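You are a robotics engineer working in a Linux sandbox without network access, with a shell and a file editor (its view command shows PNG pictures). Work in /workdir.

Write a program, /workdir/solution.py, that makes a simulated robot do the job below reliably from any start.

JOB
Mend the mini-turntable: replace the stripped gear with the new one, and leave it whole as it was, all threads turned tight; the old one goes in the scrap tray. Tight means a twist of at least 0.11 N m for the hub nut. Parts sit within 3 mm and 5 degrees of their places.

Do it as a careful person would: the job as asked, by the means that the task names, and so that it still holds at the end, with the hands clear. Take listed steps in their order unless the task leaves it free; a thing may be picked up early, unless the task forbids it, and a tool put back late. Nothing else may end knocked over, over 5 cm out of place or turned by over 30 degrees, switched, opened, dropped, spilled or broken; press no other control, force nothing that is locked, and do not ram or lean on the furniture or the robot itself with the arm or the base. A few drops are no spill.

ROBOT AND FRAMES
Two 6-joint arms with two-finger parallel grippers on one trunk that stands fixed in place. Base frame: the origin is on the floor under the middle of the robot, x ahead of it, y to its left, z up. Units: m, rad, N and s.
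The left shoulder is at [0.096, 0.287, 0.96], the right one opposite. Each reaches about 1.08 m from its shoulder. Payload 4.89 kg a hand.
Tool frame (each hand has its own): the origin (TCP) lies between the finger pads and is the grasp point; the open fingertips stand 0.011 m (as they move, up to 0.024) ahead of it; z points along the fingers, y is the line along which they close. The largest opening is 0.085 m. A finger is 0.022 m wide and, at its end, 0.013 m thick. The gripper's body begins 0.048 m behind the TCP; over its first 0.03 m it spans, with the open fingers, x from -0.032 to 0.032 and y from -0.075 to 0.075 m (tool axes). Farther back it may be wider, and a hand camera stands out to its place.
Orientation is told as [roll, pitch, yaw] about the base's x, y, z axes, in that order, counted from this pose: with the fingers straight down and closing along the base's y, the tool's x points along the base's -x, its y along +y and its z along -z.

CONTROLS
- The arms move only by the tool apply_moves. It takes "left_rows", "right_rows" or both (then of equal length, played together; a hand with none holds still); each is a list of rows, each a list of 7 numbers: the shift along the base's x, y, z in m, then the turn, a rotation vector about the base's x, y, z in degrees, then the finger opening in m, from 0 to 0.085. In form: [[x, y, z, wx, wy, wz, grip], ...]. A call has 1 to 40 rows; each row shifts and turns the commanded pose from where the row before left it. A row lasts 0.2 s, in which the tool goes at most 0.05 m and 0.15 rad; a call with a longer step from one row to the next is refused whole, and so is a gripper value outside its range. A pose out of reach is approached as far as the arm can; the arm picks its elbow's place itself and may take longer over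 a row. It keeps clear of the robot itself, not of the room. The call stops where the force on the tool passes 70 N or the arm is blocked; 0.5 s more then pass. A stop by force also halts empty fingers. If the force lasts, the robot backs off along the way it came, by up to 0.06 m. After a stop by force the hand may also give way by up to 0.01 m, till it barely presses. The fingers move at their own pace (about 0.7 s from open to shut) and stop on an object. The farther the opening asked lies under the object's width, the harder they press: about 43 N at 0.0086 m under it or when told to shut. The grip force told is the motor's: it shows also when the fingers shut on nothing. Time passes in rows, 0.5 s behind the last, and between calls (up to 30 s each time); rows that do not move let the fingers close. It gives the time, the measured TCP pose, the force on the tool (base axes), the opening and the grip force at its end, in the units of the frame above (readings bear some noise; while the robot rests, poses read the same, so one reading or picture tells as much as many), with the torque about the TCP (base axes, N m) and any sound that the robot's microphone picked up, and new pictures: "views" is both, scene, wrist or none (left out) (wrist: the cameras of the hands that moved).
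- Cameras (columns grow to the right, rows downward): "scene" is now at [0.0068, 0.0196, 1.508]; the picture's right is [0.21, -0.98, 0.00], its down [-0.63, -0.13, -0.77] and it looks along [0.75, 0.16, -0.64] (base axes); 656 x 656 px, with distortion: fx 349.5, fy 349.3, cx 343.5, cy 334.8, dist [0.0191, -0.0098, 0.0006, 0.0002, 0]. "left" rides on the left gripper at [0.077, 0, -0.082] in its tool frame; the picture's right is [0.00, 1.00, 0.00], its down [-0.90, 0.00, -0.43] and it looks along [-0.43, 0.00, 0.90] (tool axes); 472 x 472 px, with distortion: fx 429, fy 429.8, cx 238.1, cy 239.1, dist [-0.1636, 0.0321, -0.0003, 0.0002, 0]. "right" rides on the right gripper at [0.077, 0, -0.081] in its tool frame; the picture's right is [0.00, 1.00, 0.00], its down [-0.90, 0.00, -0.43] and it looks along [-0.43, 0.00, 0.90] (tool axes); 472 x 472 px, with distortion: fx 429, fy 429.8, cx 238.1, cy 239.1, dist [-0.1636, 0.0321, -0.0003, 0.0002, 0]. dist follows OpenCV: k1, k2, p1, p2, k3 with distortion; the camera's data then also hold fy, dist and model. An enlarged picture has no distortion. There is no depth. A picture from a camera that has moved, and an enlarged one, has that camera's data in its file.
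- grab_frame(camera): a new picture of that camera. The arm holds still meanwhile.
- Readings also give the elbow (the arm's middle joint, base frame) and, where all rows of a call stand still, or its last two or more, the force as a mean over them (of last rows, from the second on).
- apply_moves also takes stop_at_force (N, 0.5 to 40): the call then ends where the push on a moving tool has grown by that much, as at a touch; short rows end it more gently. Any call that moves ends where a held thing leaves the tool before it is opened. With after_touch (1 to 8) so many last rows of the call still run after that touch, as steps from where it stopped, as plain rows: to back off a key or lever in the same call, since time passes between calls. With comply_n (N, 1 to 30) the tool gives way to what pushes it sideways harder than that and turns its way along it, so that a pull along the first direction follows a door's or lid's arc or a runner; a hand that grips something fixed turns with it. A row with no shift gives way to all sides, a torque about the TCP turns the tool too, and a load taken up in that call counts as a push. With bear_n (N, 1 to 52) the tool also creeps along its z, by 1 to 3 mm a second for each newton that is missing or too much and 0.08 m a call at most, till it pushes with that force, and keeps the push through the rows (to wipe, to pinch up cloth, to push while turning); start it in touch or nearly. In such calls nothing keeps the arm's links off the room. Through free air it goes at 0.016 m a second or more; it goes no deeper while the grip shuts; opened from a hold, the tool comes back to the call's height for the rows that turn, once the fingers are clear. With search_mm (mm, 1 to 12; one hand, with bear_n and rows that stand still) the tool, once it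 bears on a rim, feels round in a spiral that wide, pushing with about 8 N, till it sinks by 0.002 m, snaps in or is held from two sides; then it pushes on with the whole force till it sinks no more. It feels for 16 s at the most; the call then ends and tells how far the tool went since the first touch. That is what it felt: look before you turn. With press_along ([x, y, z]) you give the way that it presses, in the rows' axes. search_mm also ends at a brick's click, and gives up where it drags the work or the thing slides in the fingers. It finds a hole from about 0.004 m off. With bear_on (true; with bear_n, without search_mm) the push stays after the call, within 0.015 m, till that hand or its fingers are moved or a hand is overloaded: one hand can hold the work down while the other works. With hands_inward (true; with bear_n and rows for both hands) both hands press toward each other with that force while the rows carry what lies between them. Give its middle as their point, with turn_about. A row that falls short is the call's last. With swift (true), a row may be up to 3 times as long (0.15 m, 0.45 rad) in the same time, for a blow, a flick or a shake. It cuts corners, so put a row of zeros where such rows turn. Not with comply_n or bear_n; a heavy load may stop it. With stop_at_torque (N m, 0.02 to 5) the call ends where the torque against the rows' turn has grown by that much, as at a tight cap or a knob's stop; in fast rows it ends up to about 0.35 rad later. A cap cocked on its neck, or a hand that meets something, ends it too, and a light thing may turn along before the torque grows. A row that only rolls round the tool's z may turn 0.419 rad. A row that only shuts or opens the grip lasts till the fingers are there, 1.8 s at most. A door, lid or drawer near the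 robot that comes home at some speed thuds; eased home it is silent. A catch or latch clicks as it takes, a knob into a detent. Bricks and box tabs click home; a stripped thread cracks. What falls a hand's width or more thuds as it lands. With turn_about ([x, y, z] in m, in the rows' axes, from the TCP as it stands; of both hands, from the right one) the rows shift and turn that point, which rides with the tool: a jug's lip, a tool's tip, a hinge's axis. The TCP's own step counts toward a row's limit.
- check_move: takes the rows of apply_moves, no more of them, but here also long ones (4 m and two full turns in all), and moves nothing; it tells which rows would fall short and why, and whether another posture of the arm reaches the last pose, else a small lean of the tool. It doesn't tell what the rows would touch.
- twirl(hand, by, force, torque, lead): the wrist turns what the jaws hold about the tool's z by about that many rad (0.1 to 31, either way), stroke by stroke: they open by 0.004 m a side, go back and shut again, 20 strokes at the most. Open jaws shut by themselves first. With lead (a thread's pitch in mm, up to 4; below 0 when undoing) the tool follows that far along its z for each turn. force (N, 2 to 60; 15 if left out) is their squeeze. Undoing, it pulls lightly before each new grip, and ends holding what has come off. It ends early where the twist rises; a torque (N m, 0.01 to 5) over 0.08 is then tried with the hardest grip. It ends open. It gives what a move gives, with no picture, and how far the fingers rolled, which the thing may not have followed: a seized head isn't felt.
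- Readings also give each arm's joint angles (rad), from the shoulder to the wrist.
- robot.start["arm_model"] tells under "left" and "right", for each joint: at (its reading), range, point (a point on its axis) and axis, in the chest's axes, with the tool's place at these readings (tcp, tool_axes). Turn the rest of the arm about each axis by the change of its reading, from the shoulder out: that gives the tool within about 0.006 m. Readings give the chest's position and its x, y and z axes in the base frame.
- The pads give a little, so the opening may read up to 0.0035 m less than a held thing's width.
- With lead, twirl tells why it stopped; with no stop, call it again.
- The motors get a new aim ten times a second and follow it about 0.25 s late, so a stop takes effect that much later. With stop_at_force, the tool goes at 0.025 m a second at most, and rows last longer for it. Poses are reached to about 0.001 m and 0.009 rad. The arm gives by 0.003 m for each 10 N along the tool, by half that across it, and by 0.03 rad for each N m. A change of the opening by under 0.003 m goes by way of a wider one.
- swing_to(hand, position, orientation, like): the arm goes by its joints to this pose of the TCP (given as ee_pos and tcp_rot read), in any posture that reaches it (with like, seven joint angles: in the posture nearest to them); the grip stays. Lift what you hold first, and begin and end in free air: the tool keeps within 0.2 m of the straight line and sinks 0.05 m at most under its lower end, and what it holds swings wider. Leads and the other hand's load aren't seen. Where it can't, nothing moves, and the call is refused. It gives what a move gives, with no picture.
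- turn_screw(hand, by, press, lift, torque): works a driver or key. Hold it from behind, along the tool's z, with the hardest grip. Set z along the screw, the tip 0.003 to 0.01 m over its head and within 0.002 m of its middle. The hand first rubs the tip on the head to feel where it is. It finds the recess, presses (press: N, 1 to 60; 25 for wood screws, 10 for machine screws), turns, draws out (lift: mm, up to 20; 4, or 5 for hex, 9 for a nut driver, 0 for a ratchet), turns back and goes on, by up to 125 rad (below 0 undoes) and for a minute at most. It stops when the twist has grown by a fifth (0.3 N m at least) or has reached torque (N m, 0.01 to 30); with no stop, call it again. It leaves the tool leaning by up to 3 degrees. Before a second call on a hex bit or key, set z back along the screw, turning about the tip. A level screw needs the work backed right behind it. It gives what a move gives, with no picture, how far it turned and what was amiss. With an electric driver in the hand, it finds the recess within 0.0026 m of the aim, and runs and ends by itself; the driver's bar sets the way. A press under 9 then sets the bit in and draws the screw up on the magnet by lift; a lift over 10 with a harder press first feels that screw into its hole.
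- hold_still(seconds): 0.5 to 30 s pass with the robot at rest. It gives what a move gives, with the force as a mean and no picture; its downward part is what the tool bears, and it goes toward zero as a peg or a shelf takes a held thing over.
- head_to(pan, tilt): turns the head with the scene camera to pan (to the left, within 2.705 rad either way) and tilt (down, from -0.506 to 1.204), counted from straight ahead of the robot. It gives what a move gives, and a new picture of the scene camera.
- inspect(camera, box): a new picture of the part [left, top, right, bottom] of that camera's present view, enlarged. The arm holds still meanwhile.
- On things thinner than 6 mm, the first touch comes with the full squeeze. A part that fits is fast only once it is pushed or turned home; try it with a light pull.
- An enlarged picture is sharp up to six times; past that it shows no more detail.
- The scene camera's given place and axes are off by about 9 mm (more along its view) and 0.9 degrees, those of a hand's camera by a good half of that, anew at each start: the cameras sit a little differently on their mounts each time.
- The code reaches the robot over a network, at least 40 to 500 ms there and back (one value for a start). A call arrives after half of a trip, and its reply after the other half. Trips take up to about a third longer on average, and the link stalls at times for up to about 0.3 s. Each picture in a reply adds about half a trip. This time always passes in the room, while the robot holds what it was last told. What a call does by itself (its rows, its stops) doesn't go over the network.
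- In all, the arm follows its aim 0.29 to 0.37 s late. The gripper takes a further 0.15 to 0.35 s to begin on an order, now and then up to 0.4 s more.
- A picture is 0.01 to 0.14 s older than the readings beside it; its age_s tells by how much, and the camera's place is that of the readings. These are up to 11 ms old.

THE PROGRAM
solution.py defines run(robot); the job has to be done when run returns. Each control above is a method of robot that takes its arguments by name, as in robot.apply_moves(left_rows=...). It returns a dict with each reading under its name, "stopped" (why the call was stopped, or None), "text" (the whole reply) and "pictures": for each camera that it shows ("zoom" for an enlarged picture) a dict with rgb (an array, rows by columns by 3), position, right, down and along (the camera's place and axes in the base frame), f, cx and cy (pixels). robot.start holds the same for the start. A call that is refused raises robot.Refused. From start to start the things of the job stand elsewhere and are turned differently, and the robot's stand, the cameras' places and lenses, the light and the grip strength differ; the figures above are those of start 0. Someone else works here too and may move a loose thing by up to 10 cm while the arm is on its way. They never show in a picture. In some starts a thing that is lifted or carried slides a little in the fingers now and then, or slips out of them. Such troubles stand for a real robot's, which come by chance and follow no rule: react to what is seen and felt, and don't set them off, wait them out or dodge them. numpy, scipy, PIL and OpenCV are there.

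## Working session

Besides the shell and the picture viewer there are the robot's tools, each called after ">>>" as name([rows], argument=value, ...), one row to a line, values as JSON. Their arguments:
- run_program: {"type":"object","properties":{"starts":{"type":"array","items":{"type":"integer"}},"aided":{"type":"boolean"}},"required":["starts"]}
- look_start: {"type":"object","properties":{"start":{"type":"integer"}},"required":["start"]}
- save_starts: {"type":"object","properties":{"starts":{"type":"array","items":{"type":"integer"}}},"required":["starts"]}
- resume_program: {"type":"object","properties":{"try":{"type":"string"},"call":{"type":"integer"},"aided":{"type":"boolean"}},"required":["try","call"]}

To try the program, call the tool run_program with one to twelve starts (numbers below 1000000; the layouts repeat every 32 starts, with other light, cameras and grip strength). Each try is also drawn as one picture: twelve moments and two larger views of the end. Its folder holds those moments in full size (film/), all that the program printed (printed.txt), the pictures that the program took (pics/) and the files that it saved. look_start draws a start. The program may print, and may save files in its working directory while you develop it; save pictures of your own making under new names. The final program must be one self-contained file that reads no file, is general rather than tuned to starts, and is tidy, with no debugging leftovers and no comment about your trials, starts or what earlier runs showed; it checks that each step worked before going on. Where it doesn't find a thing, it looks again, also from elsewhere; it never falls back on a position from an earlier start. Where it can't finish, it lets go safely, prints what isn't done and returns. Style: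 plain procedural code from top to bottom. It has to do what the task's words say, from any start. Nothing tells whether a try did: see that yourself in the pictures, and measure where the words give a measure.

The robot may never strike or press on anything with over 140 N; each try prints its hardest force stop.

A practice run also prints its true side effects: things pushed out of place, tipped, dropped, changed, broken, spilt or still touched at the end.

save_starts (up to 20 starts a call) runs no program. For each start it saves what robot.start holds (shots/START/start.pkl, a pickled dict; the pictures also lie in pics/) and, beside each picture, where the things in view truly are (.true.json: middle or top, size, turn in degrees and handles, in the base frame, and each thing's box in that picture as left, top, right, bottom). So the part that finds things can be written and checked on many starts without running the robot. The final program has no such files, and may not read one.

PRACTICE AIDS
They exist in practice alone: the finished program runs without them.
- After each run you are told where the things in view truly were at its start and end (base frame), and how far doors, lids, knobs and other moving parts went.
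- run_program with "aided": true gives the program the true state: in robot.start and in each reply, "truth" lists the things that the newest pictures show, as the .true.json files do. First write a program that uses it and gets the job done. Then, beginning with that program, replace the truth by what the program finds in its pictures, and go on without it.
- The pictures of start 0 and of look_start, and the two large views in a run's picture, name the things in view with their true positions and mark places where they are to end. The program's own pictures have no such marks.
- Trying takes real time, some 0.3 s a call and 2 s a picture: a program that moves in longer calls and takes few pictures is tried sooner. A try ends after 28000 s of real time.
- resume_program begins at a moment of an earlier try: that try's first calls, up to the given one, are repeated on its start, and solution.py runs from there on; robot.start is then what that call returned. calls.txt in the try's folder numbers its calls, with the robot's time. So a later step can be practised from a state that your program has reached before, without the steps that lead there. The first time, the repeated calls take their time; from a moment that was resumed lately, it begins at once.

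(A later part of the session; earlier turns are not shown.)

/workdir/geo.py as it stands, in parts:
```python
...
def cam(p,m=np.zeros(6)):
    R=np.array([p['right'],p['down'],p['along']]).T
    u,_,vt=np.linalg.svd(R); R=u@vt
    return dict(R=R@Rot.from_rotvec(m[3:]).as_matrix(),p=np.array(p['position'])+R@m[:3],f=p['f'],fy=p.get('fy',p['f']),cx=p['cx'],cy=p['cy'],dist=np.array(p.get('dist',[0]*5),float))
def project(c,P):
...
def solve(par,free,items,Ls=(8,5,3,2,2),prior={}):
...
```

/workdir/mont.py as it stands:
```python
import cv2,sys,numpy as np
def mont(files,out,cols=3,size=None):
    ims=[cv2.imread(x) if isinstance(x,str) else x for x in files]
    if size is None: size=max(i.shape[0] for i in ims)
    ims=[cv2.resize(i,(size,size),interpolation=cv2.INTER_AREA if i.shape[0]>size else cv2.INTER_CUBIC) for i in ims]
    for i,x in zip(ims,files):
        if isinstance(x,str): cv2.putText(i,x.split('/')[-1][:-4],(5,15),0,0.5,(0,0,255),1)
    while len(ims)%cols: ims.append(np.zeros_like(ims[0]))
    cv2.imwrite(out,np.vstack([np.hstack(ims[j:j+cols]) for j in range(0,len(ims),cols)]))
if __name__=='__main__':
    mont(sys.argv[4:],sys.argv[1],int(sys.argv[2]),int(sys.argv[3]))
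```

View /workdir/v/m.png

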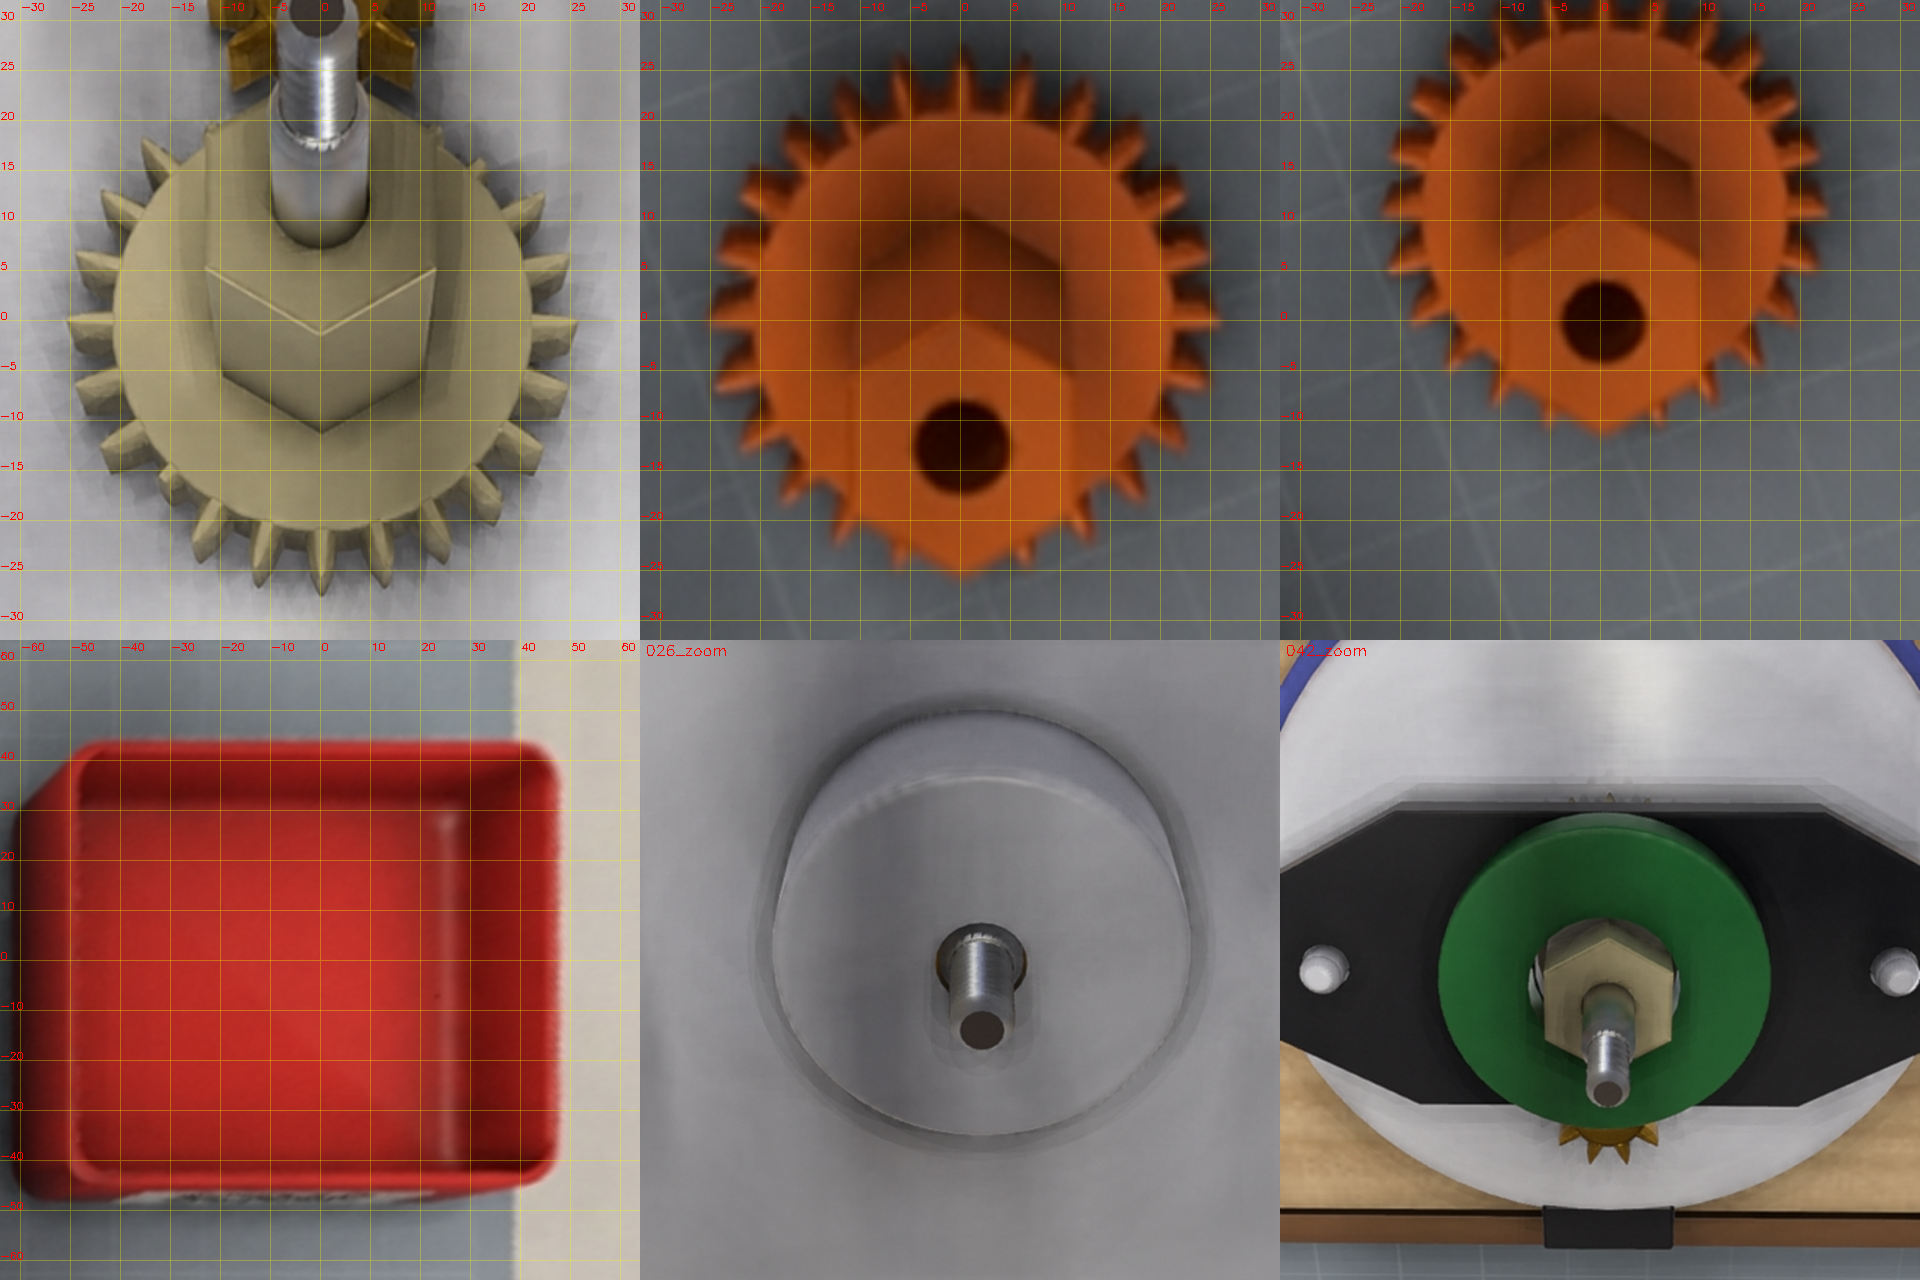

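```bash
mkdir -p /workdir/src && cd /workdir && cat > src/1_see.py <<'EOF'
"""Replace the stripped gear of the mini-turntable.

The turntable is a stack on one spindle: gear, bridge, slip ring, platter and
hub nut. The program takes the stack apart onto the repair board, lays the old
gear in the scrap tray and builds the stack up again with the new gear.

Things are found by laying the edges of their known shapes over the pictures.
A pose is a 4 x 4 matrix in the base frame; a thing's origin is the middle of
its foot.
"""
import cv2
import numpy as np
from scipy.spatial.transform import Rotation

# ---------------------------------------------------------------------------
# Poses
# ---------------------------------------------------------------------------


def steps_to_poses(steps):
    """Poses from rows of a shift and a rotation vector."""
    steps = np.array(steps, float, ndmin=2)
    poses = np.tile(np.eye(4), (len(steps), 1, 1))
    poses[:, :3, :3] = Rotation.from_rotvec(steps[:, 3:]).as_matrix()
    poses[:, :3, 3] = steps[:, :3]
    return poses


def offset(x=0.0, y=0.0, z=0.0, roll=0.0, pitch=0.0, yaw=0.0):
    """One pose from a shift and a rotation vector."""
    return steps_to_poses([x, y, z, roll, pitch, yaw])[0]


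def step_between(start, end):
    """Shift and rotation vector from one pose to another, in base axes."""
    turn = Rotation.from_matrix(end[:3, :3] @ start[:3, :3].T)
    return np.r_[end[:3, 3] - start[:3, 3], turn.as_rotvec()]


def transform(poses, points):
    return points @ np.swapaxes(poses[..., :3, :3], -1, -2) + poses[..., None, :3, 3]


def yaw_of(pose):
    return np.arctan2(pose[1, 0] - pose[0, 1], pose[0, 0] + pose[1, 1])


def tilt_of(pose):
    return np.arccos(min(1.0, abs(pose[2, 2])))


def wrapped(angle, period=2 * np.pi):
    return (angle + period / 2) % period - period / 2


def apart(one, other):
    """Level distance between two poses."""
    return np.linalg.norm(one[:2, 3] - other[:2, 3])


# ---------------------------------------------------------------------------
# Shapes, given in mm
# ---------------------------------------------------------------------------

FAR, ANY, NEAR = -1, 0, 1  # the side of a thing on which an edge shows


def circle(radius, x=0, y=0, corners=None):
    corners = corners or max(16, int(8 * np.sqrt(radius)))
    angles = (np.arange(corners) + 0.5) * 2 * np.pi / corners
    reach = radius / np.cos(np.pi / corners)
    return np.c_[x + reach * np.cos(angles), y + reach * np.sin(angles)]


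def rectangle(half_x, half_y, x=0, y=0):
    return np.array([[1, 1], [-1, 1], [-1, -1], [1, -1]]) * [half_x, half_y] + [x, y]


def edge(outline, height, side=ANY, spacing=6, closed=True):
    """Rows of a point, the tangent there and the side, along an outline."""
    rows = []
    for start, end in list(zip(outline, np.roll(outline, -1, axis=0)))[:None if closed else -1]:
        length = np.linalg.norm(end - start)
        count = max(1, int(length / spacing))
        for share in (np.arange(count) + 0.5) / count:
            point = start + share * (end - start)
            rows.append([*point / 1000, height / 1000, *(end - start) / length, 0, side])
    return np.array(rows)


def solid(outline, foot, top):
    """The corners of a convex prism: those of its foot, then those of its top."""
    return np.array([[*point, height] for height in (foot, top) for point in outline]) / 1000


def patch(outline, height):
    """Points at which a thing's colour is read."""
    return np.array([[*point, height] for point in outline]) / 1000


def gear_shape(colour):
    hexagon = circle(10, corners=6)
    tooth = np.array([22 - 1.3j, 25.5, 22 + 1.3j])
    teeth = [tooth * np.exp(1j * np.radians(angle)) for angle in range(0, 360, 15)]
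    return dict(
        edges=np.vstack([edge(circle(4.2), 32), edge(hexagon, 32, spacing=2),
                         edge(hexagon, 8, NEAR, spacing=3), edge(circle(21), 8)]
                        + [edge(np.c_[t.real, t.imag], 7.3, closed=False) for t in teeth]),
        solids=[solid(circle(25.5), 0, 7), solid(hexagon, 8, 32)],
        patch=patch(circle(16, corners=8), 8), colour=colour, period=np.pi / 3)


BRIDGE_OUTLINE = np.array([[58, 13.5], [34, 27], [-34, 27], [-58, 13.5],
                           [-58, -13.5], [-34, -27], [34, -27], [58, -13.5]])

# colour: ranges of hue (degrees), saturation and value.
# period: the turn after which the shape looks the same, 0 if it is round.
SHAPES = {
    "old gear": gear_shape([(25, 75), (0.1, 0.6), (0.15, 1)]),
    "new gear": gear_shape([(9, 36), (0.6, 1), (0.15, 1)]),
    "bridge": dict(
        edges=np.vstack([edge(BRIDGE_OUTLINE, 6, FAR, 4), edge(BRIDGE_OUTLINE, 0, NEAR, 4),
                         edge(circle(12.6), 6, NEAR)]),
        solids=[solid(BRIDGE_OUTLINE, 0, 6)],
        patch=patch(np.vstack([rectangle(22, 18), rectangle(38, 12)]), 6),
        colour=[(-180, 180), (0, 0.5), (0, 0.45)], period=np.pi),
    "ring": dict(
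        edges=np.vstack([edge(circle(27), 8, FAR), edge(circle(27), 0, NEAR), edge(circle(12.4), 8)]),
        solids=[solid(circle(27), 0, 8)],
        patch=patch(circle(20, corners=8), 8), colour=[(95, 170), (0.3, 1), (0.05, 1)], period=0),
    "platter": dict(
        edges=np.vstack([edge(circle(74.9), 4.6, FAR), edge(circle(74.9), 0.4, NEAR),
                         edge(circle(19.7), 21.2, FAR), edge(circle(4.2), 21.5)]),
        solids=[solid(circle(75), 0, 5), solid(circle(20), 5, 21.5)],
        patch=patch(circle(55, corners=8), 5), colour=[(-180, 180), (0, 0.25), (0.3, 1)], period=0),
    "nut": dict(
        edges=np.vstack([edge(circle(11.7), 13.6, FAR), edge(circle(11.7), 0.4, NEAR), edge(circle(3.3), 14)]),
        solids=[solid(circle(12), 0, 14)],
        patch=patch(circle(7.5, corners=8), 14), colour=[(25, 62), (0.45, 1), (0.05, 1)], period=0),
    "tray": dict(
        edges=np.vstack([edge(rectangle(49, 44.5), 21.5, FAR), edge(rectangle(49, 44.5), 1, NEAR)]),
        solids=[solid(rectangle(50, 45), 0, 22)],
        patch=patch(circle(35, corners=8), 10), colour=[(-15, 10), (0.5, 1), (0.12, 1)], period=np.pi),
    "base": dict(
        edges=edge(circle(71.9), 9.5, NEAR),
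        solids=[solid(circle(67), 10, 19), solid(rectangle(53, 5), 19, 47), solid(circle(4), 25, 84)],
        patch=patch(circle(58, corners=8), 19), colour=[(-180, 180), (0, 0.25), (0.3, 1)], period=0),
    "frame": dict(
        edges=np.vstack([edge(rectangle(84, 84), 8, FAR), edge(rectangle(84, 84), 0, NEAR)]),
        solids=[solid(rectangle(84, 84), 0, 8)],
        patch=patch(np.vstack([rectangle(68, 68), rectangle(74, 74)]), 8),
        colour=[(10, 60), (0.15, 0.9), (0.15, 1)], period=np.pi / 2),
}

# The frame's x runs along the board, its y toward the board's back edge.
BOARD_OUTLINE = rectangle(340, 150, y=-20)

# The foot of each part of the stack over the board, in m, from the top down.
SEATS = {"nut": 0.072, "platter": 0.050, "ring": 0.042, "bridge": 0.036, "old gear": 0.025, "new gear": 0.025}


def seated_edges(name):
    return SHAPES[name]["edges"] + [0, 0, SEATS[name], 0, 0, 0, 0]


# The whole turntable from afar, its round top from near, and the board under it.
SHAPES["turntable"] = dict(
    SHAPES["frame"], edges=np.vstack([edge(circle(75), 53), edge(rectangle(84, 84), 4, spacing=12)]),
    solids=[solid(circle(75), 50, 55)])
SHAPES["top"] = dict(
    SHAPES["nut"], edges=np.vstack([seated_edges("platter")[:-16], seated_edges("nut")]),
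    solids=[solid(circle(12), 72, 86)], patch=patch(circle(7.5, corners=8), 86))
SHAPES["board"] = dict(
    SHAPES["turntable"], edges=np.vstack([SHAPES["turntable"]["edges"], edge(BOARD_OUTLINE, 0, spacing=15)]),
    period=2 * np.pi)


def hand_solids(opening):
    """The fingers, their links, the gripper's body and the camera, in the tool frame."""
    half = 500 * opening
    solids = [solid(rectangle(34, 75), -80, -48), solid(rectangle(25, 25, x=77), -110, -65)]
    for side in (-1, 1):
        solids.append(solid(rectangle(12, 7, y=side * (half + 6.5)), -25, 25 - half * half / 140))
        solids.append(solid(rectangle(16, 18, y=side * (half + 19)), -48, -12))
    return solids


# ---------------------------------------------------------------------------
# Pictures
# ---------------------------------------------------------------------------


def make_view(picture, mount):
    """A picture made ready for matching; mount corrects the camera's given pose."""
    frame = np.eye(4)
    axes = np.column_stack([picture["right"], picture["down"], picture["along"]])
    frame[:3, :3] = Rotation.from_matrix(axes).as_matrix()
    frame[:3, 3] = picture["position"]
    smooth = cv2.GaussianBlur(np.float32(picture["rgb"]), (0, 0), 0.7)
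    return dict(
        frame=frame @ mount, smooth=smooth, hsv=cv2.cvtColor(smooth / 255, cv2.COLOR_RGB2HSV),
        focal=np.array([picture["f"], picture.get("fy", picture["f"])]),
        centre=np.array([picture["cx"], picture["cy"]]), dist=picture.get("dist", np.zeros(5)),
        clear=np.pad(np.ones(np.array(smooth.shape[:2]) - 6, np.float32), 3))


def project(view, points):
    """Pixels of points in the base frame."""
    local = (points - view["frame"][:3, 3]) @ view["frame"][:3, :3]
    depth = np.maximum(local[..., 2], 0.005)
    x, y = local[..., 0] / depth, local[..., 1] / depth
    k1, k2, p1, p2, k3 = view["dist"]
    square = np.minimum(x * x + y * y, 2.5)
    gain = 1 + square * (k1 + square * (k2 + square * k3))
    return view["centre"] + view["focal"] * np.stack([
        x * gain + 2 * p1 * x * y + p2 * (square + 2 * x * x),
        y * gain + 2 * p2 * x * y + p1 * (square + 2 * y * y)], axis=-1)


def sample(image, pixels):
    """The image's values at a table of pixels; zero outside it."""
    return cv2.remap(image, np.float32(np.clip(pixels, -9, 9999)), None, cv2.INTER_LINEAR)


def covered(view, solids):
    """The view with the parts of it that these solids hide struck out."""
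    clear = view["clear"].copy()
    for corners in solids:
        hull = cv2.convexHull(np.int32(np.round(np.clip(project(view, corners), -9999, 9999))))
        cv2.fillConvexPoly(clear, hull, 0)
        cv2.polylines(clear, [hull], True, 0, 3)
    return dict(view, clear=clear)


def trace(view, edges, poses):
    """Pixels and directions of the edges at each pose, and whether they show."""
    points = transform(poses, edges[:, :3])
    turns = np.swapaxes(poses[:, :3, :3], 1, 2)
    pixels = project(view, points)
    along = project(view, points + 0.0005 * edges[:, 3:6] @ turns) - pixels
    along /= np.linalg.norm(along, axis=-1, keepdims=True) + 1e-9
    to_camera = view["frame"][:3, 3] - points
    outward = np.cross(edges[:, 3:6], [0, 0, 1]) @ turns
    facing = (outward * to_camera).sum(axis=-1)
    return pixels, along, (facing * edges[:, 6] >= 0) & (sample(view["clear"], pixels) > 0.9)


def open_edges(view, shape, pose):
    """The edges of a shape that its own higher solids do not hide."""
    edges = shape["edges"]
    pixels = project(view, transform(pose, edges[:, :3]))[None]
    for_keeps = np.ones(len(edges), bool)
    for corners in shape["solids"]:
        hidden = sample(covered(view, [transform(pose, corners)])["clear"], pixels)[0] < 0.9
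        lower = edges[:, 2] < corners[:, 2].max() - 0.002
        own_foot = (edges[:, 6] == NEAR) & (edges[:, 2] >= corners[:, 2].min() - 0.0001)
        for_keeps &= ~(hidden & lower & ~own_foot)
    return edges[for_keeps]


def edge_field(view, blur):
    """How strongly, and in which direction, an edge runs near each pixel."""
    image = np.log(view["smooth"] + 25)
    across, down = cv2.Sobel(image, -1, 1, 0) / 8, cv2.Sobel(image, -1, 0, 1) / 8
    tensor = np.dstack([(down * down - across * across).sum(axis=2), (-2 * across * down).sum(axis=2),
                        (down * down + across * across).sum(axis=2)])
    tensor = cv2.GaussianBlur(tensor, (0, 0), blur)
    return tensor[..., :2] / (tensor[..., 2:] + 0.002 / blur)


def likeness(view, field, edges, poses):
    """From 0 to 1: how well the edges lie on those of the picture at each pose."""
    pixels, along, shows = trace(view, edges, poses)
    found = sample(field, pixels)
    agree = (found[..., 0] * (along[..., 0] ** 2 - along[..., 1] ** 2)
             + found[..., 1] * 2 * along[..., 0] * along[..., 1])
    return (agree * shows).sum(axis=1) / np.maximum(shows.sum(axis=1), 0.3 * len(edges))


def colour_share(view, shape, poses):
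    """The share of the shape's patch that has the shape's colour at each pose."""
    hsv = view["hsv"].copy()
    hsv[..., 0] = wrapped(hsv[..., 0], 360)
    low, high = np.array(shape["colour"], float).T
    mask = np.float32(cv2.inRange(hsv, low, high) > 0) * view["clear"]
    shares = []
    for first in range(0, len(poses), 20000):
        pixels = project(view, transform(poses[first:first + 20000], shape["patch"]))
        shares.append(sample(mask, pixels).sum(axis=1) / np.maximum(sample(view["clear"], pixels).sum(axis=1), 3))
    return np.concatenate(shares)


def ranked(view, edges, poses, blur):
    """The poses in the order of their likeness, the best first."""
    field = edge_field(view, blur)
    scores = [likeness(view, field, edges, poses[first:first + 2000]) for first in range(0, len(poses), 2000)]
    return poses[np.argsort(-np.concatenate(scores))]


def grid(pose, **axes):
    """Poses round a pose; each named axis is given as (span to either side, step)."""
    ranges = []
    for name in ("x", "y", "z", "roll", "pitch", "yaw"):
        span, step = axes.get(name, (0, 1))
        ranges.append(step * np.arange(-round(span / step), round(span / step) + 1))
    return pose @ steps_to_poses(np.stack(np.meshgrid(*ranges), axis=-1).reshape(-1, 6))


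def nearest_edges(view, edges, pose, width):
    """For the edges that show: their points, the picture's edge beside each, and its normal."""
    pixels, along, shows = (values[0] for values in trace(view, edges, pose[None]))
    normals = along[:, ::-1] * [1, -1]
    shifts = np.arange(-width - 1, width + 1.01, 0.5)
    lines = pixels[:, None] + shifts[:, None] * normals[:, None]
    profile = np.mean([sample(view["smooth"], lines + k * along[:, None]) for k in (-1, 0, 1)], axis=0)
    slope = np.linalg.norm(profile[:, 2:] - profile[:, :-2], axis=2)
    before, middle, after, shifts = slope[:, :-2], slope[:, 1:-1], slope[:, 2:], shifts[2:-2]
    weight = middle * (middle >= before) * (middle >= after) * np.exp(-(shifts / width) ** 2)
    weight *= sample(view["clear"], lines[:, 2:-2]) > 0.9
    best = np.arange(len(edges)), weight.argmax(axis=1)
    bend = np.minimum(before[best] - 2 * middle[best] + after[best], -1e-6)
    shift = shifts[best[1]] + 0.25 * (before[best] - after[best]) / bend
    good = shows & (weight[best] > 3)
    return edges[good, :3], (pixels + shift[:, None] * normals)[good], normals[good]


def fit(views, shape, pose, slack, widths=(4, 3, 2, 2), mount_slack=(0,) * 6):
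    """Fit a shape's pose, and with mount_slack the camera's mount, to the views.

    A slack is the likely error along x, y, z and round them; 0 keeps that value.
    Gives the pose, the mount's correction and the median miss in pixels.
    """
    slack = np.r_[slack, mount_slack].astype(float)
    free = np.flatnonzero(slack)
    change = np.zeros(12)
    edges = [open_edges(view, shape, pose) for view in views]

    def applied(values):
        move, mount = steps_to_poses(values.reshape(2, 6))
        return pose @ move, [dict(view, frame=view["frame"] @ mount) for view in views]

    def misses(values, matches):
        moved, turned = applied(values)
        return np.concatenate([((project(view, transform(moved, points)) - pixels) * normals).sum(axis=1)
                               for view, (points, pixels, normals) in zip(turned, matches)])

    for width in widths:
        moved, turned = applied(change)
        matches = [nearest_edges(view, part, moved, width) for view, part in zip(turned, edges) if len(part)]
        if len(matches) < len(views) or min(len(points) for points, _, _ in matches) < 6:
            return pose, np.eye(4), np.inf
        for _ in range(4):
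            miss = misses(change, matches)
            slopes = np.column_stack([(misses(change + 1e-6 * np.eye(12)[k], matches) - miss) / 1e-6 for k in free])
            weighted = slopes.T / (1 + (miss / max(0.4, width / 5)) ** 2)
            change[free] -= np.linalg.solve(weighted @ slopes + np.diag(slack[free] ** -2),
                                            weighted @ miss + change[free] / slack[free] ** 2)
    return applied(change)[0], offset(*change[6:]), np.median(abs(misses(change, matches)))


def pixel_size(view, pose):
    return np.linalg.norm(pose[:3, 3] - view["frame"][:3, 3]) / view["focal"][0]


def level_slack(shape):
    return [0.005, 0.005, 0, 0, 0, 0.1 if shape["period"] else 0]


def quality(view, shape, pose):
    """The likeness at this pose, or 0 where the colour is not the shape's."""
    edges = open_edges(view, shape, pose)
    if len(edges) < 12 or colour_share(view, shape, pose[None])[0] < 0.5:
        return 0.0
    return likeness(view, edge_field(view, 0.8), edges, pose[None])[0]


def match_near(view, shape, guess, span=0.004, turn=0.15):
    """The level pose near a guess at which the shape fits best, and its quality."""
    edges = open_edges(view, shape, guess)
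    if len(edges) < 12:
        return guess, 0.0
    step = 2 * pixel_size(view, guess)
    poses = grid(guess, x=(span, step), y=(span, step), yaw=(min(turn, shape["period"] / 2), np.radians(2.5)))
    pose = fit([view], shape, ranked(view, edges, poses, 1.2)[0], level_slack(shape), (3, 2, 2))[0]
    return pose, quality(view, shape, pose)


def match_wide(view, shape, centre, span, allowed=None):
    """The best level pose of the shape in a wide square, and its quality."""
    size = np.linalg.norm(shape["edges"][:, :2], axis=1).max()
    step = max(size / 16, 0.002, 2.5 * pixel_size(view, centre))
    turn = (shape["period"] / 2, np.radians(10))
    places = grid(centre, x=(span, step), y=(span, step))
    if allowed:
        places = places[allowed(places)]
    turns = grid(np.eye(4), yaw=turn)
    poses = (places[:, None] @ turns).reshape(-1, 4, 4)
    if len(poses):
        poses = poses[colour_share(view, shape, poses) >= 0.5]
    best = centre, 0.0
    if len(poses):
        poses = ranked(view, shape["edges"][::2], poses, 0.6 * step / pixel_size(view, centre))
    for _ in range(4):
        if len(poses):
            found = match_near(view, shape, poses[0], step, np.pi / 6)
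            best = max(best, found, key=lambda pair: pair[1])
            poses = poses[np.linalg.norm(poses[:, :2, 3] - poses[0, :2, 3], axis=1) > 0.02]
    return best
EOF
cat > t_common.py <<'EOF'
import json,time,glob,pickle,sys,os
exec(open('/workdir/src/1_see.py').read())
from mont import mont
def load(path):
    d=json.load(open(path+'.json')); d['rgb']=cv2.imread(path+'.png')[:,:,::-1].copy(); return d
par=json.load(open('/workdir/par0.json')); M0=offset(*[par[k] for k in ('tx','ty','tz','rx','ry','rz')])
def tool_of(pic,off=(0.077,0,-0.082)):
    R=np.array([pic['right'],pic['down'],pic['along']]).T
    C=np.array([[0,1,0],[-0.9019,0,-0.4319],[-0.4319,0,0.9019]]).T
    T=np.eye(4); T[:3,:3]=R@C.T; T[:3,3]=np.array(pic['position'])-T[:3,:3]@off; return T
def hview(path,opening=0.085,mount=M0):
    pic=load(path); v=make_view(pic,mount); T=tool_of(pic); v['tool']=T
    return covered(v,[transform(T,s) for s in hand_solids(opening)[2:]])
def show(v,items,z=2,text=''):
    im=np.uint8(v['smooth'][:,:,::-1]*(0.65+0.35*v['clear'][...,None])); im[...,2]+=np.uint8(30*(1-v['clear']))
    im=cv2.resize(im,None,fx=z,fy=z,interpolation=cv2.INTER_CUBIC)
    for sh,pose in items:
        e=open_edges(v,sh,pose)
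        if not len(e): continue
        px,al,ok=trace(v,e,pose[None])
        for q in px[0][ok[0]]: cv2.circle(im,tuple(np.round(((q+.5)*z-.5)*16).astype(int)),24,(255,0,255),-1,cv2.LINE_AA,4)
    cv2.putText(im,text,(5,25),0,0.8,(0,0,255),2)
    return im
def fmt(p): return '(%.1f %.1f %.1f) yaw %.1f tilt %.1f'%(*(p[:3,3]*1000),np.degrees(yaw_of(p)),np.degrees(tilt_of(p)))
EOF
cat > t_scene.py <<'EOF'
from t_common import *
ims=[]
for i in range(32):
    pic=load(f'shots/{i}/pics/000_scene'); T={t['name']:t for t in json.load(open(f'shots/{i}/pics/000_scene.true.json'))['things']}
    v=make_view(pic,np.eye(4)); t=time.time()
    p,q=match_wide(v,SHAPES['turntable'],offset(0.7,0,0.765),0.7)
    r=[match_near(v,SHAPES['board'],p@offset(yaw=k*np.pi/2),0.006,0.1) for k in range(4)]
    b=max(r,key=lambda x:x[1])
    tr=T['mini-turntable base']
    print(i,'%.2f'%q,np.round([x[1] for x in r],2),'err',np.round((b[0][:2,3]-tr['centre'][:2])*1000),'yaw %.1f'%(np.degrees(yaw_of(b[0]))-tr['yaw']),'%.1fs'%(time.time()-t))
    ims.append(show(v,[(SHAPES['board'],b[0])],1,str(i)))
mont(ims[:6],'v/a.png',3,640)
EOF
python3 t_scene.py
```

```text
0 0.85 [0.3  0.49 0.31 0.75] err [22. 10.] yaw -0.1 3.3s
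1 0.85 [0.35 0.5  0.35 0.74] err [-25. -12.] yaw 1.4 2.1sTraceback (most recent call last):
  File "/workdir/t_scene.py", line 9, in <module>
    tr=T['mini-turntable base']
       ~^^^^^^^^^^^^^^^^^^^^^^^
KeyError: 'mini-turntable base'
```

```bash
cd /workdir && sed -i "s/tr=T\['mini-turntable base'\]/tr=T['mini-turntable platter']/" t_scene.py && python3 t_scene.py
```

```text
0 0.85 [0.3  0.49 0.31 0.75] err [22. 10.] yaw -0.1 3.3s
1 0.85 [0.35 0.5  0.35 0.74] err [-25. -12.] yaw 1.4 2.1s
2 0.88 [0.4  0.5  0.39 0.7 ] err [7. 0.] yaw 0.9 3.0s
3 0.89 [0.4  0.51 0.4  0.76] err [21. 13.] yaw 0.3 3.2s
4 0.76 [0.27 0.42 0.29 0.71] err [3. 8.] yaw 0.7 2.3s
5 0.80 [0.35 0.38 0.32 0.62] err [-15. -22.] yaw 0.4 2.4s
6 0.88 [0.82 0.36 0.53 0.39] err [-6. 23.] yaw 1.0 3.1s
7 0.84 [0.35 0.48 0.38 0.84] err [-6. 16.] yaw -0.1 2.0s
8 0.90 [0.87 0.37 0.57 0.37] err [-7.  8.] yaw 0.6 2.6s
9 0.89 [0.37 0.52 0.35 0.82] err [-23.   9.] yaw -0.2 4.5s
10 0.85 [0.38 0.52 0.35 0.84] err [ -5. -10.] yaw -0.3 3.6s
11 0.86 [0.38 0.61 0.36 0.84] err [-5.  0.] yaw -0.2 2.3s
12 0.85 [0.38 0.51 0.38 0.78] err [-2. -3.] yaw -0.6 2.1s
13 0.88 [0.38 0.57 0.38 0.85] err [  9. -17.] yaw 0.0 2.6s
14 0.87 [0.86 0.34 0.54 0.4 ] err [24.  8.] yaw -0.0 2.0s
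15 0.88 [0.38 0.55 0.37 0.86] err [9. 1.] yaw -0.8 2.3s
16 0.87 [0.33 0.5  0.32 0.77] err [-9.  8.] yaw 0.3 2.1s
17 0.82 [0.34 0.47 0.32 0.74] err [ 6. -3.] yaw -1.0 2.0s
18 0.87 [0.37 0.55 0.33 0.84] err [  6. -15.] yaw -0.8 1.8s
19 0.58 [0.   0.   0.39 0.26] err [-21.  -8.] yaw 183.5 2.2s
20 0.86 [0.35 0.52 0.31 0.85] err [14. -6.] yaw 0.5 3.1s
21 0.89 [0.33 0.5  0.36 0.84] err [  7. -17.] yaw -1.1 2.2s
22 0.87 [0.84 0.31 0.55 0.36] err [ 21. -14.] yaw -0.5 2.8s
23 0.86 [0.36 0.56 0.32 0.85] err [-9. -6.] yaw 0.8 2.3s
24 0.88 [0.36 0.54 0.35 0.81] err [16.  5.] yaw 0.4 5.1s
25 0.88 [0.41 0.49 0.42 0.77] err [8. 7.] yaw -0.3 1.9s
26 0.73 [0.32 0.45 0.33 0.66] err [-24.  -2.] yaw 1.6 2.4s
27 0.89 [0.86 0.36 0.53 0.38] err [-1.  9.] yaw 0.1 2.2s
28 0.86 [0.38 0.5  0.38 0.85] err [ 5. -8.] yaw 0.2 2.9s
29 0.81 [0.75 0.3  0.47 0.36] err [  3. -21.] yaw -0.4 2.6s
30 0.86 [0.35 0.46 0.35 0.77] err [-9. 11.] yaw -1.3 2.2s
31 0.88 [0.84 0.36 0.55 0.35] err [ 9. -6.] yaw -0.9 2.1s
```

```bash
cd /workdir && cat > t2.py <<'EOF'
from t_common import *
ims=[]
for i in (19,5,26):
    pic=load(f'shots/{i}/pics/000_scene')
    v=make_view(pic,np.eye(4)); t=time.time()
    p,q=match_wide(v,SHAPES['turntable'],offset(0.7,0,0.765),0.7)
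    r=[match_near(v,SHAPES['board'],p@offset(yaw=k*np.pi/2),0.006,0.1) for k in range(4)]
    b=max(r,key=lambda x:x[1])
    c=np.int32(project(v,b[0][:3,3])*3)
    ims.append(show(v,[(SHAPES['board'],b[0])],3,str(i))[c[1]-320:c[1]+320,c[0]-320:c[0]+320])
    print(np.round(sample(v['hsv'],project(v,transform(p,SHAPES['frame']['patch']))[None])[0],2))
mont(ims[:6],'v/a.png',3,640)
EOF
python3 t2.py
```

```text
[[4.117e+01 3.900e-01 8.100e-01]
 [5.657e+01 5.000e-02 1.000e+00]
 [5.140e+01 1.000e-01 9.800e-01]
 [4.374e+01 7.000e-02 9.600e-01]
 [3.911e+01 2.700e-01 7.300e-01]
 [3.727e+01 2.000e-01 8.900e-01]
 [3.206e+01 2.600e-01 8.000e-01]
 [2.591e+01 2.800e-01 6.800e-01]]
[[3.6880e+01 2.2000e-01 8.4000e-01]
 [3.9230e+01 2.1000e-01 9.1000e-01]
 [3.9690e+01 1.8000e-01 8.8000e-01]
 [2.0181e+02 4.0000e-02 9.5000e-01]
 [2.6340e+01 3.6000e-01 5.6000e-01]
 [2.9510e+01 3.2000e-01 7.1000e-01]
 [2.4970e+01 3.6000e-01 5.5000e-01]
 [1.9846e+02 4.0000e-02 9.5000e-01]]
[[35.79  0.25  0.9 ]
 [38.95  0.24  0.97]
 [39.65  0.2   0.95]
 [38.38  0.05  0.99]
 [26.45  0.37  0.66]
 [29.12  0.35  0.75]
 [24.25  0.37  0.65]
 [36.05  0.04  0.99]]
```

View /workdir/v/a.png

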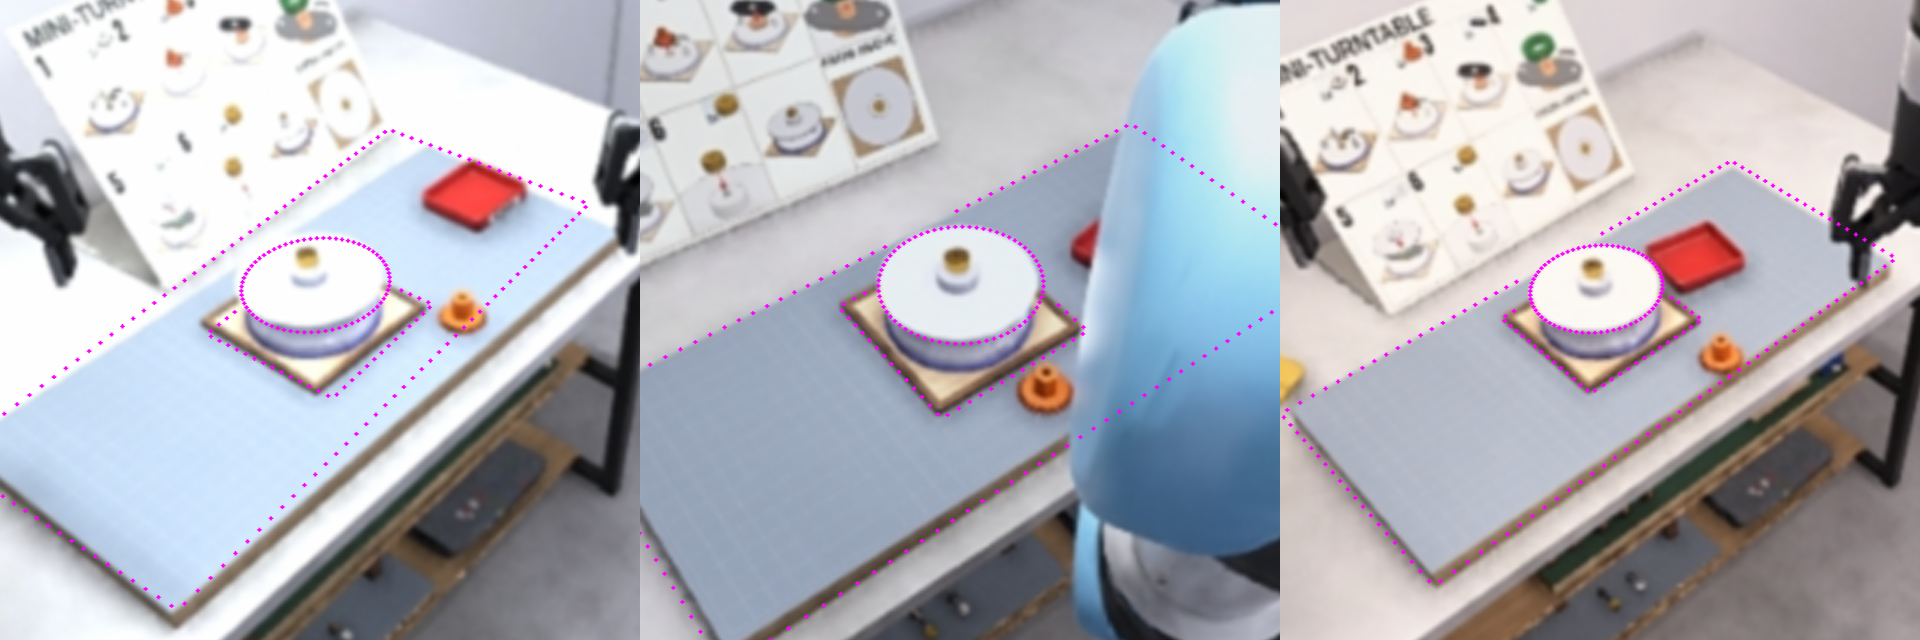

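```bash
cd /workdir && python3 - <<'EOF'
s=open('src/1_see.py').read()
s=s.replace('''    SHAPES["frame"], edges=np.vstack([edge(circle(75), 53), edge(rectangle(84, 84), 4, spacing=12)]),
    solids=[solid(circle(75), 50, 55)])''','''    SHAPES["platter"], edges=np.vstack([edge(circle(75), 53), edge(rectangle(84, 84), 4, spacing=12)]),
    solids=[solid(circle(75), 50, 55)], patch=patch(circle(55, corners=8), 55), period=np.pi / 2)''')
s=s.replace("colour=[(10, 60), (0.15, 0.9), (0.15, 1)], period=np.pi / 2)","colour=[(5, 60), (0.15, 0.9), (0.05, 1)], period=np.pi / 2)").replace("patch(np.vstack([rectangle(68, 68), rectangle(74, 74)]), 8)","patch(np.vstack([rectangle(80, 80), rectangle(80, 60)]), 8)")
open('src/1_see.py','w').write(s)
EOF
python3 t_scene.py | awk '{printf "%s | ", $0; if (NR%2==0) print ""}'
cat > t_hand.py <<'EOF'
from t_common import *
Z=0.766
D='runs/010_start0/pics/'; E='runs/014_start0/pics/'; F='runs/013_start0/pics/'
cases=[(D+'108_left',0.04,'new gear',(0.873,0.115)),(F+'016_left',0.085,'new gear',(0.873,0.115)),(F+'019_left',0.085,'new gear',(0.873,0.115)),(F+'018_left',0.085,'tray',(0.99,0.07)),
(D+'125_left',0.066,'bridge',(0.683,0.464)),(D+'142_left',0.066,'ring',(0.675,0.342)),(D+'159_left',0.06,'platter',(0.559,0.388)),(D+'177_left',0.036,'nut',(0.612,0.265)),
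(E+'119_left',0.085,'old gear',(0.65,0.218)),(E+'121_left',0.085,'old gear',(0.65,0.218)),(E+'124_left',0.085,'bridge',(0.683,0.464)),(E+'125_left',0.085,'bridge',(0.683,0.464)),(E+'114_left',0.085,'nut',(0.65,0.218)),(E+'114_left',0.085,'bridge',(0.683,0.464)),(E+'126_left',0.085,'platter',(0.559,0.388))]
ims=[]
for f,o,n,c in cases:
    v=hview(f,o); t=time.time()
    p,q=match_wide(v,SHAPES[n],offset(c[0]+0.03,c[1]-0.02,Z),0.15)
    dt=time.time()-t
    p2,q2=match_wide(v,SHAPES[n],offset(c[0]+0.03,c[1]-0.02,Z),0.15,lambda P:np.linalg.norm(P[:,:2,3]-p[:2,3],axis=1)>0.04)
    print(f[-8:],n,'%.2f'%q,fmt(p),'%.1fs'%dt,'| false %.2f'%q2,fmt(p2))
    ims.append(show(v,[(SHAPES[n],p)],2,n))
mont(ims,'v/a.png',5,400)
EOF
python3 t_hand.py
```

```text
0 0.83 [0.29 0.47 0.31 0.76] err [27. 10.] yaw 0.6 9.8s | 1 0.85 [0.35 0.5  0.35 0.74] err [-25. -12.] yaw 1.4 7.2s | 
2 0.88 [0.4  0.5  0.39 0.7 ] err [7. 0.] yaw 0.9 8.2s | 3 0.89 [0.76 0.4  0.51 0.43] err [22. 14.] yaw 0.5 8.0s | 
4 0.76 [0.27 0.42 0.29 0.71] err [3. 8.] yaw 0.7 5.1s | 5 0.80 [0.35 0.38 0.32 0.62] err [-15. -22.] yaw 0.4 6.1s | 
6 0.88 [0.82 0.36 0.53 0.39] err [-6. 23.] yaw 1.0 6.4s | 7 0.87 [0.83 0.35 0.48 0.36] err [-6. 15.] yaw 0.1 6.6s | 
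8 0.90 [0.87 0.37 0.57 0.37] err [-7.  8.] yaw 0.6 9.2s | 9 0.89 [0.37 0.52 0.35 0.82] err [-23.   9.] yaw -0.2 5.6s | 
10 0.85 [0.38 0.52 0.35 0.84] err [ -5. -10.] yaw -0.3 5.7s | 11 0.86 [0.38 0.61 0.36 0.84] err [-5.  0.] yaw -0.2 8.5s | 
12 0.85 [0.38 0.51 0.38 0.78] err [-2. -3.] yaw -0.6 7.8s | 13 0.88 [0.38 0.57 0.38 0.85] err [  9. -17.] yaw 0.0 7.8s | 
14 0.85 [0.32 0.53 0.41 0.86] err [24.  8.] yaw -0.1 6.3s | 15 0.90 [0.38 0.55 0.38 0.86] err [9. 1.] yaw -0.8 5.9s | 
16 0.87 [0.33 0.5  0.32 0.77] err [-9.  8.] yaw 0.3 5.4s | 17 0.80 [0.34 0.47 0.32 0.74] err [ 6. -3.] yaw -1.0 9.1s | 
18 0.85 [0.37 0.52 0.33 0.84] err [  6. -15.] yaw -0.8 6.5s | 19 0.62 [0.26 0.41 0.27 0.67] err [-12.  -3.] yaw -1.8 10.0s | 
20 0.85 [0.35 0.53 0.3  0.85] err [14. -6.] yaw 0.5 8.5s | 21 0.88 [0.84 0.34 0.5  0.36] err [  7. -17.] yaw -1.1 7.3s | 
22 0.87 [0.84 0.31 0.55 0.36] err [ 21. -14.] yaw -0.5 7.7s | 23 0.86 [0.36 0.56 0.32 0.85] err [-9. -6.] yaw 0.8 6.5s | 
24 0.88 [0.36 0.54 0.35 0.81] err [16.  5.] yaw 0.4 6.3s | 25 0.87 [0.77 0.41 0.49 0.41] err [8. 7.] yaw -0.3 6.9s | 
26 0.73 [0.32 0.45 0.33 0.66] err [-24.  -2.] yaw 1.6 7.8s | 27 0.88 [0.37 0.49 0.38 0.86] err [-1.  9.] yaw 0.1 8.6s | 
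28 0.89 [0.4  0.47 0.38 0.85] err [ 5. -8.] yaw 0.3 7.9s | 29 0.80 [0.3  0.49 0.37 0.78] err [  6. -21.] yaw -0.5 6.4s | 
30 0.87 [0.35 0.45 0.33 0.77] err [-9. 11.] yaw -1.3 5.6s | 31 0.88 [0.84 0.36 0.55 0.35] err [ 9. -6.] yaw -0.9 7.3s | 
108_left new gear 0.67 (872.2 114.3 766.0) yaw -5.2 tilt 0.0 0.9s | false 0.00 (903.0 95.0 766.0) yaw 0.0 tilt 0.0
016_left new gear 0.62 (872.3 114.5 766.0) yaw -6.0 tilt 0.0 0.8s | false 0.00 (903.0 95.0 766.0) yaw 0.0 tilt 0.0
019_left new gear 0.64 (872.5 114.2 766.0) yaw -6.1 tilt 0.0 0.9s | false 0.00 (903.0 95.0 766.0) yaw 0.0 tilt 0.0
018_left tray 0.83 (988.9 69.7 766.0) yaw -45.2 tilt 0.0 1.2s | false 0.31 (1033.1 113.5 766.0) yaw 44.7 tilt 0.0
125_left bridge 0.78 (682.1 463.1 766.0) yaw -44.7 tilt 0.0 2.5s | false 0.28 (644.1 490.6 766.0) yaw -24.7 tilt 0.0
142_left ring 0.84 (675.0 341.9 766.0) yaw 0.0 tilt 0.0 0.2s | false 0.00 (705.0 322.0 766.0) yaw 0.0 tilt 0.0
159_left platter 0.83 (558.3 387.0 766.0) yaw 0.0 tilt 0.0 0.6s | false 0.12 (670.7 489.9 766.0) yaw 0.0 tilt 0.0
177_left nut 0.86 (611.6 264.4 766.0) yaw 0.0 tilt 0.0 0.5s | false 0.15 (695.5 294.6 766.0) yaw 0.0 tilt 0.0
119_left old gear 0.64 (649.8 217.7 766.0) yaw 14.6 tilt 0.0 1.5s | false 0.14 (698.7 263.9 766.0) yaw 10.5 tilt 0.0
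121_left old gear 0.51 (649.9 218.1 766.0) yaw 15.5 tilt 0.0 1.0s | false 0.10 (715.4 264.0 766.0) yaw -6.9 tilt 0.0
124_left bridge 0.94 (682.3 463.1 766.0) yaw -45.0 tilt 0.0 2.7s | false 0.35 (675.5 340.5 766.0) yaw -58.9 tilt 0.0
125_left bridge 0.75 (682.2 463.2 766.0) yaw -45.0 tilt 0.0 2.3s | false 0.00 (713.0 444.0 766.0) yaw 0.0 tilt 0.0
114_left nut 0.23 (825.9 290.2 766.0) yaw 0.0 tilt 0.0 0.4s | false 0.31 (796.3 265.4 766.0) yaw 0.0 tilt 0.0
114_left bridge 0.30 (676.9 324.9 766.0) yaw 90.9 tilt 0.0 1.9s | false 0.28 (861.1 344.9 766.0) yaw -46.3 tilt 0.0
126_left platter 0.85 (558.2 386.6 766.0) yaw 0.0 tilt 0.0 0.7s | false 0.18 (688.0 444.6 766.0) yaw 0.0 tilt 0.0
```

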